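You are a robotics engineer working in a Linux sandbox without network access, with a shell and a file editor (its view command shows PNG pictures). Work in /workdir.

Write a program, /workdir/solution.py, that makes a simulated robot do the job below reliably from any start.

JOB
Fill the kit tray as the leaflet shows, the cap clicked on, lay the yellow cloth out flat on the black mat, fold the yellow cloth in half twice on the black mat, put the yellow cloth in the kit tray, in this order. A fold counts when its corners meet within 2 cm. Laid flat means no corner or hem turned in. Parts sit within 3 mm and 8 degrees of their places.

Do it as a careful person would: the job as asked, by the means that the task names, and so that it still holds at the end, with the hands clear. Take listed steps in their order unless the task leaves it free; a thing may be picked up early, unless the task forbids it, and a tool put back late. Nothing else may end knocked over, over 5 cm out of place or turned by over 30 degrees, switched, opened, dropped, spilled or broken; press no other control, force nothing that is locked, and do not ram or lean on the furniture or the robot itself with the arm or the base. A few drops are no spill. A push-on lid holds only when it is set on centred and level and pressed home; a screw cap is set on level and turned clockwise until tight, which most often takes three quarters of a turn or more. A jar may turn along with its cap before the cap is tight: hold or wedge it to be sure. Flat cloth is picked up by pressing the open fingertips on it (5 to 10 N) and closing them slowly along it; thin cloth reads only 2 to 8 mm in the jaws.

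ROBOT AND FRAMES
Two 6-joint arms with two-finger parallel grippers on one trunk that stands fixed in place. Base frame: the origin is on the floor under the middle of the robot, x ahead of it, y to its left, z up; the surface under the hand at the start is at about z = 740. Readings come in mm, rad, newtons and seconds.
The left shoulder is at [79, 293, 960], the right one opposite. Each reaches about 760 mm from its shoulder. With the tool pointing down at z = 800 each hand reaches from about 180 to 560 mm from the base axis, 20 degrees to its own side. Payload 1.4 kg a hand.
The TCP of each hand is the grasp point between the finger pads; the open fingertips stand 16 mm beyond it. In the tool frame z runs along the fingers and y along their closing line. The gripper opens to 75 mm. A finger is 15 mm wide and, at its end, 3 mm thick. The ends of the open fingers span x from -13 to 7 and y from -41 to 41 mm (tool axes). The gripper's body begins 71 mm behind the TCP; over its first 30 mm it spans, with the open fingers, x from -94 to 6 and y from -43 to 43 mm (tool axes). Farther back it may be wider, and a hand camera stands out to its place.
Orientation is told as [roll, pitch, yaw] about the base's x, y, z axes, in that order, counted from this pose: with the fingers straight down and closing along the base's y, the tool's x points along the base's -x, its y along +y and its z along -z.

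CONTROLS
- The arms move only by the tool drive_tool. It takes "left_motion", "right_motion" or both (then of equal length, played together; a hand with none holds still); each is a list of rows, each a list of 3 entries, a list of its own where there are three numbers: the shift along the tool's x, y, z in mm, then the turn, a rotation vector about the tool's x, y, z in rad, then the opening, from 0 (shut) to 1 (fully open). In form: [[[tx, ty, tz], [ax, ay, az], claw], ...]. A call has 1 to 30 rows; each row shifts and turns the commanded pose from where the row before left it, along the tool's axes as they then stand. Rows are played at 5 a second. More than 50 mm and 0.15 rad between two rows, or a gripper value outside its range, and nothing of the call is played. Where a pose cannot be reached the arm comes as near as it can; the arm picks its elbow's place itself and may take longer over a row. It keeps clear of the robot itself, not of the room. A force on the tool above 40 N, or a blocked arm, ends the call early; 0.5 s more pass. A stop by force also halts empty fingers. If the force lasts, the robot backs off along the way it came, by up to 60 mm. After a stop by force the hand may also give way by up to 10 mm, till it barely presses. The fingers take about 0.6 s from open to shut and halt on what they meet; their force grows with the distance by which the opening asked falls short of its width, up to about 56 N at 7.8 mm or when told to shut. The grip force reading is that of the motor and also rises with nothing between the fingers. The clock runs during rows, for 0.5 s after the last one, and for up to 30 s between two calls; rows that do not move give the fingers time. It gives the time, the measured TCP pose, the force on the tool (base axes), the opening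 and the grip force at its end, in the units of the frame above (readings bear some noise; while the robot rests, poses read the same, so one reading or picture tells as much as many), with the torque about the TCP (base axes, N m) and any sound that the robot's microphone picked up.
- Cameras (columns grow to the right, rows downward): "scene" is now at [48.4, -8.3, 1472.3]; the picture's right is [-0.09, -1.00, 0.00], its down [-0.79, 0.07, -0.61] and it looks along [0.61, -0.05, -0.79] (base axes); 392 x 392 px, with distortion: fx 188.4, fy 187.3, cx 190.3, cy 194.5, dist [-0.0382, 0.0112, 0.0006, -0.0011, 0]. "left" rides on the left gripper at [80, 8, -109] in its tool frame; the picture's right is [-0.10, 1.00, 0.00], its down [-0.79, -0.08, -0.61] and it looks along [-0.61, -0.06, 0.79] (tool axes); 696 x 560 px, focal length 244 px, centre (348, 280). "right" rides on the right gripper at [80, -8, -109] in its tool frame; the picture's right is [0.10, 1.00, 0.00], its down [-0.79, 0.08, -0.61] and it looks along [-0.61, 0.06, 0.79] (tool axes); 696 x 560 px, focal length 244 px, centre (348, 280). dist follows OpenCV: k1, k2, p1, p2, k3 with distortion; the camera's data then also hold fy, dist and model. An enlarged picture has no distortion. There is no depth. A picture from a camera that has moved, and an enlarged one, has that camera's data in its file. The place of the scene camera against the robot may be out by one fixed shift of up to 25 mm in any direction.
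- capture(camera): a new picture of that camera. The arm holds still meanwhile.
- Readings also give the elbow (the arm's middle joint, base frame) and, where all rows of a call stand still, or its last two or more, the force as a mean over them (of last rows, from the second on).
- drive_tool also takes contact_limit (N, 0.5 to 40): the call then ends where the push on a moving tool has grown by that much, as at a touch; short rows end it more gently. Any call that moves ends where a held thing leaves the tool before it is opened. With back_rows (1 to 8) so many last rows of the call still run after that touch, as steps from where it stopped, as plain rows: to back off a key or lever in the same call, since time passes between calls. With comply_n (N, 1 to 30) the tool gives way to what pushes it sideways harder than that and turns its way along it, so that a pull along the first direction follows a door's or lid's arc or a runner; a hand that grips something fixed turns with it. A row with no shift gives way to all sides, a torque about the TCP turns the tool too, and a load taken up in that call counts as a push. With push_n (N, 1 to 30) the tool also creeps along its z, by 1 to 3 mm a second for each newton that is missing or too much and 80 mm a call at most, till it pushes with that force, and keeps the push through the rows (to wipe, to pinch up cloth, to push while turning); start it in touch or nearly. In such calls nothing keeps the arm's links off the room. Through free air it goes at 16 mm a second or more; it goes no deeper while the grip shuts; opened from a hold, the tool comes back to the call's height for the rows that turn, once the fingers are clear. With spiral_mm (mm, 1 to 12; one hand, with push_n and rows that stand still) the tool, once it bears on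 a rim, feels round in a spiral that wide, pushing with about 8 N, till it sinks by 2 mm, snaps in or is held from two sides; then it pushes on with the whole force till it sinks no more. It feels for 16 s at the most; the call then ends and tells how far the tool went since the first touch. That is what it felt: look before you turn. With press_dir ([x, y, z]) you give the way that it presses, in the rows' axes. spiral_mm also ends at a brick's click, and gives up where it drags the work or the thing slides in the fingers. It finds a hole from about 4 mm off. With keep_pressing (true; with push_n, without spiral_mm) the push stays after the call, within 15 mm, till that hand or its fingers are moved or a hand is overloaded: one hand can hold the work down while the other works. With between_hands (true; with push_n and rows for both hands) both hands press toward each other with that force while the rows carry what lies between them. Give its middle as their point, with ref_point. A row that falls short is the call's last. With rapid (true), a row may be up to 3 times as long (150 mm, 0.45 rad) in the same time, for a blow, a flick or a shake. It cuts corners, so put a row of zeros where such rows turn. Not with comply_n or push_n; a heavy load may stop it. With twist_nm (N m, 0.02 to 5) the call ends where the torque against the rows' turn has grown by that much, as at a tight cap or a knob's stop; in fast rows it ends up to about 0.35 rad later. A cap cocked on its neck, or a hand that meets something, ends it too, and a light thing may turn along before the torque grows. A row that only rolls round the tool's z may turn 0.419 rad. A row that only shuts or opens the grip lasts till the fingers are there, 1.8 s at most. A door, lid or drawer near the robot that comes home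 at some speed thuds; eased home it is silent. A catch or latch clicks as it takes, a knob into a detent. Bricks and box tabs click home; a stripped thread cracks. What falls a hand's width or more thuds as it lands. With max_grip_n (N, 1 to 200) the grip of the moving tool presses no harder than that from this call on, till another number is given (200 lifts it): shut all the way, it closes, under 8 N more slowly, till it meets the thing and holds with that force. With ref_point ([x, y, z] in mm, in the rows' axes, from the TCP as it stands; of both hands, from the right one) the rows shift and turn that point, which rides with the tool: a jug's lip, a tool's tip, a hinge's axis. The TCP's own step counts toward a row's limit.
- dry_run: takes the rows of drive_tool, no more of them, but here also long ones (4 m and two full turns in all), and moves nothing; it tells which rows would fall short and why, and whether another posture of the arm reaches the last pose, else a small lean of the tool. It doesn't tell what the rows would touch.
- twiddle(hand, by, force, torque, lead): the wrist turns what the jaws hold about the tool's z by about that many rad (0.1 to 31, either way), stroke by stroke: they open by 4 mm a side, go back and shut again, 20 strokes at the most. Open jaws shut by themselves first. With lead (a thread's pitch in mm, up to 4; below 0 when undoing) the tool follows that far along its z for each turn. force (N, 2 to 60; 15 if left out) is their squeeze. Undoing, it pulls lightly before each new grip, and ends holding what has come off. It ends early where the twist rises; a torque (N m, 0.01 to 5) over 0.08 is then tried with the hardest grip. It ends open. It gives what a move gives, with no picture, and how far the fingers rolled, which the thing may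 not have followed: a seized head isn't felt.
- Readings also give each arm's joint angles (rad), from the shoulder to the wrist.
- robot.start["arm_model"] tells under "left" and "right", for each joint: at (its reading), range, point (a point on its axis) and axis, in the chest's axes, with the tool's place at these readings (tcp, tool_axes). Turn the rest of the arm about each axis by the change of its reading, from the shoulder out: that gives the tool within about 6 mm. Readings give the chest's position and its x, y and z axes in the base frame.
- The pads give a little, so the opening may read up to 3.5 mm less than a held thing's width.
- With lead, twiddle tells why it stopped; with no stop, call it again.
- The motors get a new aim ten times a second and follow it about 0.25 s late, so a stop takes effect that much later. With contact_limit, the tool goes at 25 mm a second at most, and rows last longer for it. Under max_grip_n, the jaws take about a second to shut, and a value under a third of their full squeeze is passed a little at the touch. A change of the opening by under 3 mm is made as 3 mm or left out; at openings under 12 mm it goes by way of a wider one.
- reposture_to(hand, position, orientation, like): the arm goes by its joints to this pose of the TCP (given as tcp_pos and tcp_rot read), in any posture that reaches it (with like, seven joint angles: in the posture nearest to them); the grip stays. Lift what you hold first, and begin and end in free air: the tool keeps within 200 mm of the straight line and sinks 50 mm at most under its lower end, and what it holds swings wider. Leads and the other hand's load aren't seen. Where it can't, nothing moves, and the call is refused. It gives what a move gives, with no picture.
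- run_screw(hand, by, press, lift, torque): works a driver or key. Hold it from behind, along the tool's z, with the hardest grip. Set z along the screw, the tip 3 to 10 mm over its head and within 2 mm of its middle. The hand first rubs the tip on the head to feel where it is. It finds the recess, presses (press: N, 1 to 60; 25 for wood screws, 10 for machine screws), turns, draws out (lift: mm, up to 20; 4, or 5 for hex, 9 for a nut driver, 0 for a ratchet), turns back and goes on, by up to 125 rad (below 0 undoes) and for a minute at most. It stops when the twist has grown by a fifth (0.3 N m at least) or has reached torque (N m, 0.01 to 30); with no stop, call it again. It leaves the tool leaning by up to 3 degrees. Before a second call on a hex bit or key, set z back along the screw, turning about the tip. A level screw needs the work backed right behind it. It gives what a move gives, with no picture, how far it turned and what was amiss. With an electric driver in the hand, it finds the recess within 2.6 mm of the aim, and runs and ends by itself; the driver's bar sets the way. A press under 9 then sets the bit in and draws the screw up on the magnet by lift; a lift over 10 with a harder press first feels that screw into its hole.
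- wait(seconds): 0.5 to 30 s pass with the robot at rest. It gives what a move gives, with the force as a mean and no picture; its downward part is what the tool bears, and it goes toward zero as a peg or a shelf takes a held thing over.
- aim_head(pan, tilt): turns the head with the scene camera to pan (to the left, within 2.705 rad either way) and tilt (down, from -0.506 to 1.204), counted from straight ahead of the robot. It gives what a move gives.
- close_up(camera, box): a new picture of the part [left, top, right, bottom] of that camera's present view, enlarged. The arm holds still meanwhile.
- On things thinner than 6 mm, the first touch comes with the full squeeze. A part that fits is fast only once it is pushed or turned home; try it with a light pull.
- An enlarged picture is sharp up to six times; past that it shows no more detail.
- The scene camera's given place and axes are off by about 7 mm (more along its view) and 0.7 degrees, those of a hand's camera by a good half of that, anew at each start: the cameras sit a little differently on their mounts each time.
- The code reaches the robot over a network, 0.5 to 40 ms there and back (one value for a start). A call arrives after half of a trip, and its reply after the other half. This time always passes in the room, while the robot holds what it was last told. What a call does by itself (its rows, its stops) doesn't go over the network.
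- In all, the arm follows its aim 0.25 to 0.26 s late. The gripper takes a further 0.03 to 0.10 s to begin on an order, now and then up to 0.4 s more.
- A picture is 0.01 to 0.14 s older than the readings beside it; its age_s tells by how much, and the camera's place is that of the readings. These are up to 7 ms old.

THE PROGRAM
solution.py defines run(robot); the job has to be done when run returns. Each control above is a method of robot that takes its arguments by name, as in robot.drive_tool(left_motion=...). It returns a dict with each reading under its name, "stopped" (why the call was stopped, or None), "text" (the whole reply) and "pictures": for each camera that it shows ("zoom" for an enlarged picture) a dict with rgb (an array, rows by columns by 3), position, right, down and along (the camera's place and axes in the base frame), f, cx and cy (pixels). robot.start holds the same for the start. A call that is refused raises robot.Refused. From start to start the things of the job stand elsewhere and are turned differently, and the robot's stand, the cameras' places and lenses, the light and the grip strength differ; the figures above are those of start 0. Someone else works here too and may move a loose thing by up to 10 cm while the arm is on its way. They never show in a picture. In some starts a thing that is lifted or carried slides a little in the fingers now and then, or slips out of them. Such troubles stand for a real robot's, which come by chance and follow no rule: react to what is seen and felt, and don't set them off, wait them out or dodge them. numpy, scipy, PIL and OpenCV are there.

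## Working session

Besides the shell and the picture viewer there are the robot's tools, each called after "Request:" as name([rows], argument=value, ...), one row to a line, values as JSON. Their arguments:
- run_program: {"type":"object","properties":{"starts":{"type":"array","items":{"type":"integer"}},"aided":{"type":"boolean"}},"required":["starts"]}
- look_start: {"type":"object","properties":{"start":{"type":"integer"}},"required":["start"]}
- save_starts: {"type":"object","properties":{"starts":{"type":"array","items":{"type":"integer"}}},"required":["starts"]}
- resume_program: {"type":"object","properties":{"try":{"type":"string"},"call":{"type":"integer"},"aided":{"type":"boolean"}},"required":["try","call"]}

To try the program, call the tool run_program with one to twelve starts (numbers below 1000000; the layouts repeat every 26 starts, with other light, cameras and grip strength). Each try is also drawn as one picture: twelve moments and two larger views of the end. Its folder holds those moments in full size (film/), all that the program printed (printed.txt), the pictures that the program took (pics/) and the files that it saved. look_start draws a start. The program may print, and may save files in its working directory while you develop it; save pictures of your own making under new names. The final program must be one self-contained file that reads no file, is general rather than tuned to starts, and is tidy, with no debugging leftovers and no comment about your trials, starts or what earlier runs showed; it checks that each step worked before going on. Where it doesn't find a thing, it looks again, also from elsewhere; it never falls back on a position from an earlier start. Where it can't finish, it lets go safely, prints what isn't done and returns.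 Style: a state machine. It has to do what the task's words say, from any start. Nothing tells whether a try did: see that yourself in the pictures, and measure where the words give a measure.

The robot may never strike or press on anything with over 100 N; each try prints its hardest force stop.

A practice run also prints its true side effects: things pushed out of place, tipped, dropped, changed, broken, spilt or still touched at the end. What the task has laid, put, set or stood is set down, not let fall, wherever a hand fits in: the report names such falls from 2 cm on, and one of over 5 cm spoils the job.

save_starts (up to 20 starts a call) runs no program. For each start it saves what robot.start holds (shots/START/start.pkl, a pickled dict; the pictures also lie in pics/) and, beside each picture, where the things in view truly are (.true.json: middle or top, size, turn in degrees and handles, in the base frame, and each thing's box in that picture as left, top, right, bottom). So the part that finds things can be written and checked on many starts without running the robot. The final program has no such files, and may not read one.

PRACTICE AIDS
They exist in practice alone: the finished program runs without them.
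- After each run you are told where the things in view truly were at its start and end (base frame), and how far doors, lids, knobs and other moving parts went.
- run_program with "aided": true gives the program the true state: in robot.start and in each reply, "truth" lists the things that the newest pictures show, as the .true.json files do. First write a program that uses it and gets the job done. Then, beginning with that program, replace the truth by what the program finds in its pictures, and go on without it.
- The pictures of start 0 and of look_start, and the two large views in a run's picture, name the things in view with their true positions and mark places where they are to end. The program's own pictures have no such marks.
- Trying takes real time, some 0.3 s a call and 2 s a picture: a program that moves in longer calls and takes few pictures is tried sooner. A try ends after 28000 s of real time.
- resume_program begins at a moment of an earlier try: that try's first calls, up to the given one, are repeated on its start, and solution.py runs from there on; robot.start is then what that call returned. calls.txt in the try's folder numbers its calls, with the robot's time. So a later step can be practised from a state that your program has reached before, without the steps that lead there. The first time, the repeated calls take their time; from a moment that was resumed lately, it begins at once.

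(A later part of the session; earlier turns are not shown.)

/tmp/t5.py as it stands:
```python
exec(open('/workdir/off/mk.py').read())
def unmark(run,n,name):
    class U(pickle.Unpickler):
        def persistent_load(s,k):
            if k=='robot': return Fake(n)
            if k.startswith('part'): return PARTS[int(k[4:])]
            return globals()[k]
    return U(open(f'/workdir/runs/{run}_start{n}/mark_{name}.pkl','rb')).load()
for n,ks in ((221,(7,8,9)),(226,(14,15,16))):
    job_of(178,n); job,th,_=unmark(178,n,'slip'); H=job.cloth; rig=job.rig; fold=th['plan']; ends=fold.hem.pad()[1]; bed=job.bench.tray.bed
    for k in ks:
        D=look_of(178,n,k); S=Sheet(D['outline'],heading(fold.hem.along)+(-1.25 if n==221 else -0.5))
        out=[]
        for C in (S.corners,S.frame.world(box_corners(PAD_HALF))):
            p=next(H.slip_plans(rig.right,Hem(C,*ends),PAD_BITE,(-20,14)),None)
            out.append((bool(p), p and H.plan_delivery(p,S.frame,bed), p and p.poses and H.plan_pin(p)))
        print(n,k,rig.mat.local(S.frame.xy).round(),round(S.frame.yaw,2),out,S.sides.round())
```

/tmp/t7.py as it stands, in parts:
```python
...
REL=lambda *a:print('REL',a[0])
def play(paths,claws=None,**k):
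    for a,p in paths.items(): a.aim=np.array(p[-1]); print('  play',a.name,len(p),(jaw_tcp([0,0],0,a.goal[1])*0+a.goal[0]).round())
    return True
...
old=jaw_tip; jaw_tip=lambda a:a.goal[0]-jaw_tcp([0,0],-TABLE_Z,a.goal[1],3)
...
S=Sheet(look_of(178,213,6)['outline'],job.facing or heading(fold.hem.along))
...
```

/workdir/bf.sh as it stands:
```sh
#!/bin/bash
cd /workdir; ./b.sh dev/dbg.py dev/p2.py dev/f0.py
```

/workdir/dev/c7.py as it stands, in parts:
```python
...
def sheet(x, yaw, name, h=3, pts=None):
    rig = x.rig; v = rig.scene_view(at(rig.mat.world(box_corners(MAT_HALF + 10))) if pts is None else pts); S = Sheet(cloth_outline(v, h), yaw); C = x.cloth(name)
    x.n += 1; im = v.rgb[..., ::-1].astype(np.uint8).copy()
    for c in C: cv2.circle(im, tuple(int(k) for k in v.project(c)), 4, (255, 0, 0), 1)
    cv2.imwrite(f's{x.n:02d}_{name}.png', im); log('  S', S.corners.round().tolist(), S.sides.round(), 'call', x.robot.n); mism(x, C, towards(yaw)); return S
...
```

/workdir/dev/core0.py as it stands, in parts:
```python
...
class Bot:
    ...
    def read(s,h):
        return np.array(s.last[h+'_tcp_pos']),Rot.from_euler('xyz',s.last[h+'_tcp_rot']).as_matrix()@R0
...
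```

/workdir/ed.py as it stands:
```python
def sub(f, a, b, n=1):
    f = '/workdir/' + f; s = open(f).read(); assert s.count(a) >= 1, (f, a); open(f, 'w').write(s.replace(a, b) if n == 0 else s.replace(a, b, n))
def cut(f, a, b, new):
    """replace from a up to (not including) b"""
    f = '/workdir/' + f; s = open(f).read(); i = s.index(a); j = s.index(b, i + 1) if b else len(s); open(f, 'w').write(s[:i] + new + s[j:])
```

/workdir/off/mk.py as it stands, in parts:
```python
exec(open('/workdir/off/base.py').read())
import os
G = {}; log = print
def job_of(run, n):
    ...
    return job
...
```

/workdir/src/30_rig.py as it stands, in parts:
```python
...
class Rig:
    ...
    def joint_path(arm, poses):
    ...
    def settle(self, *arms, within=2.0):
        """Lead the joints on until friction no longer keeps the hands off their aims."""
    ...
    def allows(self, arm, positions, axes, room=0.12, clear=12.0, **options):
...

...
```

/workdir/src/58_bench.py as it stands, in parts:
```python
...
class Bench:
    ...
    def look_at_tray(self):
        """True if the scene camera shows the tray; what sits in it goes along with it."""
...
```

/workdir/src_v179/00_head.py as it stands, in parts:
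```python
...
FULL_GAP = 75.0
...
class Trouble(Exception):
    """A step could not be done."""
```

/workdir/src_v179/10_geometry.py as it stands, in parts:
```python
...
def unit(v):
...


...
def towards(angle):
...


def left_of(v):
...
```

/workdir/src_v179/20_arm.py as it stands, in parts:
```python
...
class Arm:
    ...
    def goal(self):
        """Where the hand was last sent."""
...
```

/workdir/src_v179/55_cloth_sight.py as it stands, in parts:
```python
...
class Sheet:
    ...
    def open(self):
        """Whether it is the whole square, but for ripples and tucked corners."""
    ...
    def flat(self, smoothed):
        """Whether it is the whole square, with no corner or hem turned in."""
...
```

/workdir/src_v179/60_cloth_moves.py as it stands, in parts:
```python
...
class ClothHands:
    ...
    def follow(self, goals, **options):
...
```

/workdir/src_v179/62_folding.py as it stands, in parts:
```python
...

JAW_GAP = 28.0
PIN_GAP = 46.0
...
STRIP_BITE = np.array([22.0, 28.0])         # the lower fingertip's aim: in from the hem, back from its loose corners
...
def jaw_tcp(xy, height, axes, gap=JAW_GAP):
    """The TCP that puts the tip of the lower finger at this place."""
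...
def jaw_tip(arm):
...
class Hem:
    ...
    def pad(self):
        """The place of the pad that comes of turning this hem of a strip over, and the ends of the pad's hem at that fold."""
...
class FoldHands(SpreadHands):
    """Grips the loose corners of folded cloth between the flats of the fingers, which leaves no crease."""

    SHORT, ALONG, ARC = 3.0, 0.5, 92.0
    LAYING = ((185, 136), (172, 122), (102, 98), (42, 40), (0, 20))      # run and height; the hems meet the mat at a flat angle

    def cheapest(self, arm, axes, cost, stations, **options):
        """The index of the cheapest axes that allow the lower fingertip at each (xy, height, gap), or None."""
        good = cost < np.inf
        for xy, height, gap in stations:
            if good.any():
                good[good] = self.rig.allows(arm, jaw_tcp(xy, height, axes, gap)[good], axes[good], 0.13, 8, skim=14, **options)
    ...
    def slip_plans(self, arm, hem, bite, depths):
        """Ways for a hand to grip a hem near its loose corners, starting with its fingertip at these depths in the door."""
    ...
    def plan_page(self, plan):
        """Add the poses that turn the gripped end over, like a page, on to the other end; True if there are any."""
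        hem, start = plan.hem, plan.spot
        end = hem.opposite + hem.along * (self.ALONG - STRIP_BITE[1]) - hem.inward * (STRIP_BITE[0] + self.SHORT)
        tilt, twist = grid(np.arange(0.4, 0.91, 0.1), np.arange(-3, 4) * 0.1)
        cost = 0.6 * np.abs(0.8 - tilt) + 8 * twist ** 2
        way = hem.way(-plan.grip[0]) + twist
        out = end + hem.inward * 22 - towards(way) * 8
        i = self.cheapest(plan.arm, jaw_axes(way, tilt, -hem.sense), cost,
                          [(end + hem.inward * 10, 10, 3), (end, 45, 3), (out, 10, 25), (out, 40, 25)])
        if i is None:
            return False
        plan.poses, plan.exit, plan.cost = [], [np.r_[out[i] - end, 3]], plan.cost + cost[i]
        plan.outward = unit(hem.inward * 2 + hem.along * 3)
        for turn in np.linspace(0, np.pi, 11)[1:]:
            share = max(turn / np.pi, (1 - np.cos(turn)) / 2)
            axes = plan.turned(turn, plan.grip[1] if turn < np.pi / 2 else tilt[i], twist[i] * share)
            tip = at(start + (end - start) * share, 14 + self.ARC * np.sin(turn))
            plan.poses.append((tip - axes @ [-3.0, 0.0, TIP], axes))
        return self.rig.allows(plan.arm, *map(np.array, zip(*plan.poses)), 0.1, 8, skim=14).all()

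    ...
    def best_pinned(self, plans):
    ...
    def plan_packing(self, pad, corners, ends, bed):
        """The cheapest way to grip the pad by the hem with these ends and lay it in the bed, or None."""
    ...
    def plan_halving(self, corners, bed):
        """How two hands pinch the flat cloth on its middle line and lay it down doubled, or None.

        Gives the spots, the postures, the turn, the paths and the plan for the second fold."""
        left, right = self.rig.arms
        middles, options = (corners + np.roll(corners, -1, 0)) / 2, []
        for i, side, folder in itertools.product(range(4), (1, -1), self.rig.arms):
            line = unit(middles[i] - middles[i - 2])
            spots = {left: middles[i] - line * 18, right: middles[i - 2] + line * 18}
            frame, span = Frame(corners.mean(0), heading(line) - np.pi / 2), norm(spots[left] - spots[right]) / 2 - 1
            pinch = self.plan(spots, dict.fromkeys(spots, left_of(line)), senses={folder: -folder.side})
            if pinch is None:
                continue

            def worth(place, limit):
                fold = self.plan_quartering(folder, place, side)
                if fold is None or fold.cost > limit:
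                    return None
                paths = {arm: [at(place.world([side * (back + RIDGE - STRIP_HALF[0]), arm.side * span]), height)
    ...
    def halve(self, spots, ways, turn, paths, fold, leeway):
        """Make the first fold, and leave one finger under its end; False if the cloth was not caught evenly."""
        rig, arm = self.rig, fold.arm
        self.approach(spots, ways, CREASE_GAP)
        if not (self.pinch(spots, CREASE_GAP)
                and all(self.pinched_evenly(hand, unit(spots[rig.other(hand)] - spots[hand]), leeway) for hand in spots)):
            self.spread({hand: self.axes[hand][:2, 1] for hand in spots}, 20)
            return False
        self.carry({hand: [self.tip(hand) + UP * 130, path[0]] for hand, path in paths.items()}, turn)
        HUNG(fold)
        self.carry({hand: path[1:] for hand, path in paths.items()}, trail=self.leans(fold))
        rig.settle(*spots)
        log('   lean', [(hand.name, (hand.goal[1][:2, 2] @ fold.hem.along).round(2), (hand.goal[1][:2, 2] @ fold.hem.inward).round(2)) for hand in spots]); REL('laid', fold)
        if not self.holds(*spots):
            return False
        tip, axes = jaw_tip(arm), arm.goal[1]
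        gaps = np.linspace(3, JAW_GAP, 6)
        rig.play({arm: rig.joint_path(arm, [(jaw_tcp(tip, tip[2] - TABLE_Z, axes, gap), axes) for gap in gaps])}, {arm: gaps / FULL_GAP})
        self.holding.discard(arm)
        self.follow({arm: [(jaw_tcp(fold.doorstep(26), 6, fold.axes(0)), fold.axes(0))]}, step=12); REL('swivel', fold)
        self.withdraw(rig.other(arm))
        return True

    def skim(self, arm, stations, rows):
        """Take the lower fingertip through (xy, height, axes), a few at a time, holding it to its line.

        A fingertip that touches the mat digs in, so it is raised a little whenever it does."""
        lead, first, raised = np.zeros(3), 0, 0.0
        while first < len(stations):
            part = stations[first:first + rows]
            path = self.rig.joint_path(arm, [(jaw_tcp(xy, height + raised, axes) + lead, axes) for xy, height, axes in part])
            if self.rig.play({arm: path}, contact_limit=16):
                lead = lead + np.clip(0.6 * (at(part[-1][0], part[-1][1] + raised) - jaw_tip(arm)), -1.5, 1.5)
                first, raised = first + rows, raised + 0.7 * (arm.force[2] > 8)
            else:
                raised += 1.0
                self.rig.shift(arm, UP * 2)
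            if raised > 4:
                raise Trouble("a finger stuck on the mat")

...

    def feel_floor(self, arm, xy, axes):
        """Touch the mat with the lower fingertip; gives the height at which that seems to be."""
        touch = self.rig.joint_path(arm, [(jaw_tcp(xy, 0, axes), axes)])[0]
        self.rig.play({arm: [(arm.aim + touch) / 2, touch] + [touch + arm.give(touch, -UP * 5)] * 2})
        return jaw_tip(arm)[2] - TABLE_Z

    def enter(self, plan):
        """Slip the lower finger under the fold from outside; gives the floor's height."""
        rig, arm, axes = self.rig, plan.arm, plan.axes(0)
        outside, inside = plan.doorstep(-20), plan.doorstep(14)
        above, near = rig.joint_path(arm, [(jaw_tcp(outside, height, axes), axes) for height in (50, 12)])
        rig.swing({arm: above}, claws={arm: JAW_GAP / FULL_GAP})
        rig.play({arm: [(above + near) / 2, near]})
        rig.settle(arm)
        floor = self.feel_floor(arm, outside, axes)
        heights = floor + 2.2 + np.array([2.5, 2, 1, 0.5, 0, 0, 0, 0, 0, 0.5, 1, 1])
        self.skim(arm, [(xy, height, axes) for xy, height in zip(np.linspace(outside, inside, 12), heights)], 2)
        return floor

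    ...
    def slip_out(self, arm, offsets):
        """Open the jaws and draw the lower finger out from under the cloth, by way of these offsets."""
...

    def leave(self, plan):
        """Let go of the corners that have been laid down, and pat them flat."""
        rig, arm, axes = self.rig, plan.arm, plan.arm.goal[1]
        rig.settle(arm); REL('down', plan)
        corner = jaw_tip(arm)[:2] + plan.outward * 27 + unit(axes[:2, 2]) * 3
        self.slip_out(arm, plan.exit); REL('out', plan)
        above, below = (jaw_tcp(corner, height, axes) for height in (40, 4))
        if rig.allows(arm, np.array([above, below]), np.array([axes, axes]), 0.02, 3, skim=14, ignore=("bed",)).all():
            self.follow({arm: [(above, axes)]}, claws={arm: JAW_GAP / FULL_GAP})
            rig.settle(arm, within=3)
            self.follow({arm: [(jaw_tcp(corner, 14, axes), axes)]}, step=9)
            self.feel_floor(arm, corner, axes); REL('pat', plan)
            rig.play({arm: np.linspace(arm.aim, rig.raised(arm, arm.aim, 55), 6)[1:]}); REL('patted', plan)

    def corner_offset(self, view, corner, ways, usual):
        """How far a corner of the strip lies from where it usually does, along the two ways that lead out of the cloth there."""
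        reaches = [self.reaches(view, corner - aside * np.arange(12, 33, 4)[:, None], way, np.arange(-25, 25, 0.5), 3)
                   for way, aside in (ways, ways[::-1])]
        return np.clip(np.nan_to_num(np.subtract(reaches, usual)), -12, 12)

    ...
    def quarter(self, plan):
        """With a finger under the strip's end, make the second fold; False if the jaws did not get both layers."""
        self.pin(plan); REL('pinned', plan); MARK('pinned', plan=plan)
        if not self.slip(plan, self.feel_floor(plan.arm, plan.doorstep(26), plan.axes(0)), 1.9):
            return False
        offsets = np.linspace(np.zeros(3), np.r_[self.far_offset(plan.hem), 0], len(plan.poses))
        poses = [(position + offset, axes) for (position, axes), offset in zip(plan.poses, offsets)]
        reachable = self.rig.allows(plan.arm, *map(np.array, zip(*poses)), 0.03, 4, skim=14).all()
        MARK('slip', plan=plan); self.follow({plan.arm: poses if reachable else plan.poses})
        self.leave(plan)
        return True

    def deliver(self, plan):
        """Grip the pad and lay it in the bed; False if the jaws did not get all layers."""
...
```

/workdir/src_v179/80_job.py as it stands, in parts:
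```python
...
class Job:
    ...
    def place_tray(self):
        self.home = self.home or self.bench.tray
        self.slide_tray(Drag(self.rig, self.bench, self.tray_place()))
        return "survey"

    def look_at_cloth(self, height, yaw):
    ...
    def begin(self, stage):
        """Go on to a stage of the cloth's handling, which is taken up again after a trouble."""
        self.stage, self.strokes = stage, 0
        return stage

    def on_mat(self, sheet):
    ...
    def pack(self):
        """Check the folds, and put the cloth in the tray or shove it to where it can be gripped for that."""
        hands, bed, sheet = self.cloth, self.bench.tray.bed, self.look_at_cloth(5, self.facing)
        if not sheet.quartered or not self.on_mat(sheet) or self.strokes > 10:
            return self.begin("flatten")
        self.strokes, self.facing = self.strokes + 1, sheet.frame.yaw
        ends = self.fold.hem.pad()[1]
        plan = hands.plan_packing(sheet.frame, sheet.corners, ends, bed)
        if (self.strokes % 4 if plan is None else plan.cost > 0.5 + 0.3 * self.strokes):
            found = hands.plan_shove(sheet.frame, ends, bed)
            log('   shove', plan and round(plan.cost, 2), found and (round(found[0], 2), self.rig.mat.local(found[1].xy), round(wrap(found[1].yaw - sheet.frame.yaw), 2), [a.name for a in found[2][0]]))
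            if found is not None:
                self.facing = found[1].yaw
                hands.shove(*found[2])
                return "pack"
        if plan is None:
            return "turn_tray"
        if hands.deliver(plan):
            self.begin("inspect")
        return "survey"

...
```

```bash
cd /workdir; python3 - <<'E'
from ed import *
f='src/62_folding.py'
sub(f,'JAW_GAP = 28.0','JAW_GAP = 34.0')
sub(f,'SHORT, ALONG, ARC = 3.0, 0.5, 92.0','SHORT, ALONG, ARC = 1.5, 0.5, 92.0\n    UPPER = 1.5             # how far off the middle line the pinch is, as the upper layer lies in a wider bend')
sub(f,'''        out = end + hem.inward * 22 - towards(way) * 8
''','''        out = end + hem.inward * 38 + hem.along * 5
''')
sub(f,'[np.r_[out[i] - end, 3]]','[np.r_[out - end, 3]]')
sub(f,'''            line = unit(middles[i] - middles[i - 2])
            spots = {left: middles[i] - line * 18, right: middles[i - 2] + line * 18}
''','''            line = unit(middles[i] - middles[i - 2])
            aside = left_of(line) * side * self.UPPER
            spots = {left: middles[i] - line * 18 + aside, right: middles[i - 2] + line * 18 + aside}
''')
sub(f,'''        A fingertip that touches the mat digs in, so it is raised a little whenever it does."""''','''        A fingertip that touches the mat digs in, so it is raised a little whenever it does. Friction in the joints
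        may feel like such a touch, so the hand then also bears more."""''')
sub(f,'if self.rig.play({arm: path}, contact_limit=16):','if self.rig.play({arm: path}, contact_limit=16 + 5 * raised):')
sub(f,'''        rig.play({arm: [(above + near) / 2, near]})
''','''        if not rig.play({arm: np.linspace(above, near, 5)[1:]}):
            raise Trouble("a hand was stopped on its way to the fold")
''')
sub(f,'''    def feel_floor(self, arm, xy, axes):
        """Touch the mat with the lower fingertip; gives the height at which that seems to be."""
        touch = self.rig.joint_path(arm, [(jaw_tcp(xy, 0, axes), axes)])[0]''','''    def feel_floor(self, arm, xy, axes, height=0.0):
        """Touch what lies at about this height with the lower fingertip; gives the height at which that seems to be."""
        touch = self.rig.joint_path(arm, [(jaw_tcp(xy, height, axes), axes)])[0]''')
cut(f,'    def leave(self, plan):','    def corner_offset','''    def leave(self, plan, floor):
        """Let go of the corners that have been laid down on a floor of this height, and pat them flat."""
        rig, arm, axes = self.rig, plan.arm, plan.arm.goal[1]
        rig.settle(arm); REL('down', plan)
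        corner = jaw_tip(arm)[:2] + plan.outward * 27 + unit(axes[:2, 2]) * 3
        self.slip_out(arm, plan.exit); REL('out', plan)
        above, near, below = ((jaw_tcp(corner, floor + height, axes), axes) for height in (42, 14, 3))
        if rig.allows(arm, np.array([above[0], below[0]]), np.array([axes, axes]), 0.02, 3, skim=14, ignore=("bed",)).all():
            self.follow({arm: [above]}, claws={arm: JAW_GAP / FULL_GAP})
            rig.settle(arm, within=3)
            self.follow({arm: [near]}, step=9)
            self.feel_floor(arm, corner, axes, floor + 2); REL('pat', plan)
            rig.play({arm: rig.joint_path(arm, [below, near, near])})
            self.follow({arm: [above]}, step=12); REL('patted', plan)

''')
sub(f,'''else plan.poses})
        self.leave(plan)''','''else plan.poses})
        self.leave(plan, 0)''')
sub(f,'''step=12)
        self.leave(plan)''','''step=12)
        self.leave(plan, 4)''')
f='src/80_job.py'
sub(f,'''        hands, bed, sheet = self.cloth, self.bench.tray.bed, self.look_at_cloth(5, self.facing)
        if not sheet.quartered or not self.on_mat(sheet) or self.strokes > 10:
            return self.begin("flatten")
        self.strokes, self.facing = self.strokes + 1, sheet.frame.yaw
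        ends = self.fold.hem.pad()[1]
        plan = hands.plan_packing(sheet.frame, sheet.corners, ends, bed)
        if (self.strokes % 4 if plan is None else plan.cost > 0.5 + 0.3 * self.strokes):
''','''        hands, sheet = self.cloth, self.look_at_cloth(5, self.facing)
        if not sheet.quartered or not self.on_mat(sheet) or self.strokes > 14:
            return self.begin("flatten")
        if not self.bench.look_at_tray():
            raise Trouble("the tray is not in view")
        self.strokes, self.facing = self.strokes + 1, sheet.frame.yaw
        ends, bed = self.fold.hem.pad()[1], self.bench.tray.bed
        plan = hands.plan_packing(sheet.frame, sheet.corners, ends, bed)
        self.misses = self.misses + 1 if plan is None else 0
        if (self.misses % 4 if plan is None else plan.cost > 0.5 + 0.3 * self.strokes):
''')
sub(f,'''        if hands.deliver(plan):
''','''        self.home = self.home or self.bench.tray
        if hands.deliver(plan):
''')
sub(f,'self.stage, self.strokes = stage, 0','self.stage, self.strokes, self.misses = stage, 0, 0')
E
grep -n "def REL" -A14 dev/*.py | cut -c1-220 | head -24; cat /tmp/t7.py; sed -n 1,12p ed.py
```

```text
dev/f0.py:56:def REL(name, plan):
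dev/f0.py-57-    C = CLOTH(show=False); h = plan.hem
dev/f0.py-58-    if C is None: return
dev/f0.py-59-    f = lambda p, o: [int(round(v)) for v in ((p[:2] - o) @ h.inward, (p[:2] - o) @ h.along, p[2] - 740)]
dev/f0.py-60-    if name in ('laid', 'slip') and G.get('plan') is not plan: G['plan'] = plan; G['order'] = np.argsort(norm(C[:, :2] - h.loose))
dev/f0.py-61-    C = C[G['order']]; o = h.opposite if name in ('down', 'out', 'pat', 'patted') else h.loose; tip = jaw_tip(plan.arm)
dev/f0.py-62-    log('   ', name, 'near', f(C[0], o), f(C[1], o), 'far', f(C[2], h.opposite), f(C[3], h.opposite), 'tip', f(tip, o), 'max', round(max(norm(a - b) for a in C for b in C)))
dev/f0.py-63-    if G.get('film2'): FILM2(name, plan)
dev/f0.py-64-def FILM2(name, plan):
dev/f0.py-65-    rig = G['job'].rig; v = rig.hand_zoom(plan.arm, np.vstack([at(jaw_tip(plan.arm)[:2] + box_corners([45, 45]), h) for h in (0, 30)])); G['k'] = G.get('k', 0) + 1
dev/f0.py-66-    cv2.imwrite(f"s{G.get('n', 0):02d}z{G['k']:02d}_{name}.png", v.rgb[..., ::-1].astype(np.uint8))
dev/f0.py-67-def MARK(name, **things):
dev/f0.py-68-    class P(pickle.Pickler):
dev/f0.py-69-        def persistent_id(s, o):
dev/f0.py-70-            if isinstance(o, Spy): return 'robot'
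exec(open('/tmp/t5.py').read().split('for n,ks in')[0])
# dry exercise of leave() with stubbed motion
job_of(178,213); job,th,_=unmark(178,213,'slip'); H=job.cloth; rig=job.rig; fold=th['plan']
H.plan_page(fold); arm=fold.arm
REL=lambda *a:print('REL',a[0])
def play(paths,claws=None,**k):
    for a,p in paths.items(): a.aim=np.array(p[-1]); print('  play',a.name,len(p),(jaw_tcp([0,0],0,a.goal[1])*0+a.goal[0]).round())
    return True
rig.play=play; rig.settle=lambda *a,**k:None
arm.aim=rig.joint_path(arm,fold.poses)[-1]
import builtins
old=jaw_tip; jaw_tip=lambda a:a.goal[0]-jaw_tcp([0,0],-TABLE_Z,a.goal[1],3)
print('tip',((jaw_tip(arm)[:2]-fold.hem.opposite)@np.c_[fold.hem.inward,fold.hem.along]).round())
ff=H.feel_floor
def feel(a,xy,axes): print('pat at',((xy-fold.hem.opposite)@np.c_[fold.hem.inward,fold.hem.along]).round()); return ff(a,xy,axes)
H.feel_floor=feel
H.leave(fold)
S=Sheet(look_of(178,213,6)['outline'],job.facing or heading(fold.hem.along))
for dy in np.arange(-4,5)*np.pi/4:
    S=Sheet(look_of(178,213,6)['outline'],heading(fold.hem.along)+dy); p=H.plan_packing(S.frame,S.corners,fold.hem.pad()[1],job.bench.tray.bed)
    if p:
        arm=p.arm; arm.aim=rig.joint_path(arm,p.poses)[-1]; bed=job.bench.tray.bed; print('tip',bed.local(jaw_tip(arm)[:2]).round())
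        H.feel_floor=lambda a,xy,axes: print('pat at',bed.local(xy).round())
        H.leave(p); break
def sub(f, a, b, n=1):
    f = '/workdir/' + f; s = open(f).read(); assert s.count(a) >= 1, (f, a); open(f, 'w').write(s.replace(a, b) if n == 0 else s.replace(a, b, n))
def cut(f, a, b, new):
    """replace from a up to (not including) b"""
    f = '/workdir/' + f; s = open(f).read(); i = s.index(a); j = s.index(b, i + 1) if b else len(s); open(f, 'w').write(s[:i] + new + s[j:])
```

```bash
cd /workdir; cat > /tmp/t16.py <<'E'
exec(open('/tmp/t5.py').read().split('for n,ks in')[0])
import copy
for run,ns in ((178,(208,213,216,221,225,226,227,228,231,233)),(179,(234,237,238,241,243,247,249,250,252,258))):
  for n in ns:
    job_of(run,n); job,th,_=unmark(run,n,'pinned'); H=job.cloth; rig=job.rig; fold=th['plan']
    p=H.best_pinned(filter(H.plan_page,H.slip_plans(fold.arm,fold.hem,STRIP_BITE,(14,))))
    out=[n,round(fold.cost,2),p and round(p.cost,2)]
    if os.path.exists(f'/workdir/runs/{run}_start{n}/mark_pad.pkl'):
        job,th,_=unmark(run,n,'pad'); H=job.cloth; old=th['plan']; S=job.sheet
        q=H.plan_packing(S.frame,S.corners,job.fold.hem.pad()[1],job.bench.tray.bed); out+=[round(old.cost,2),q and round(q.cost,2)]
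    print(*out)
E
time python3 /tmp/t16.py; sed -i 's/H.leave(fold)/H.leave(fold,0)/; s/H.leave(p)/H.leave(p,4)/; s/def feel(a,xy,axes)/def feel(a,xy,axes,h)/; s/return ff(a,xy,axes)/return ff(a,xy,axes,h)/; s/lambda a,xy,axes:/lambda a,xy,axes,h:/' /tmp/t7.py; python3 /tmp/t7.py
```

```text
208 0.27 0.41 0.28 0.45
213 0.24 0.24 0.26 0.26
216 0.22 0.34 0.25 0.29
221 0.18 0.18 0.46 0.53
225 0.41 0.42 0.4 0.4
226 0.23 0.23 0.49 0.53
227 0.18 0.18 0.19 0.28
228 0.21 0.27 0.53 0.59
231 0.21 0.27 0.27 0.39
233 0.33 0.33 0.19 0.31
234 0.27 0.41 0.27 0.27
237 0.24 0.24 0.3 0.32
238 0.35 0.35 0.45 0.46
241 0.19 0.3 0.44 0.47
243 0.21 0.39 0.28 0.28
247 0.18 0.18 0.54 0.54
249 0.19 0.33 0.28 0.28
250 0.24 0.24 0.47 0.48
252 0.18 0.18 0.46 0.46
258 0.18 0.18 0.31 0.31
tip [-21. -30.]
REL down
  play right 3 [386. -45. 771.]
  play right 5 [371. -10. 774.]
  play right 5 [371. -10. 819.]
REL out
  play right 2 [406. -23. 807.]
  play right 4 [406. -23. 779.]
pat at [-8. -5.]
  play right 4 [398. -28. 752.]
REL pat
  play right 3 [406. -23. 779.]
  play right 3 [406. -23. 807.]
REL patted
tip [ 31. -34.]
REL down
  play right 2 [ 665. -125.  773.]
  play right 7 [ 621. -125.  796.]
  play right 5 [ 621. -125.  841.]
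REL out
  play right 4 [ 672. -152.  810.]
  play right 4 [ 672. -152.  782.]
pat at [ 52. -52.]
REL pat
  play right 3 [ 672. -152.  782.]
  play right 3 [ 672. -152.  810.]
REL patted
real	0m5.414s
user	0m3.012s
sys	0m0.712s
```

```bash
cd /workdir; python3 strip.py /tmp/clean.py; python3 off/names.py /tmp/clean.py; cat dev/params.txt; ./bf.sh; python3 -c "import ast;ast.parse(open('solution.py').read())"; df -h /workdir | tail -1
```

```text
undefined []
unused []
unused names []
unused attrs []
max=14, tmax=1500, pmax=1000
/dev/vda        252G   15G   67G  18% /
```

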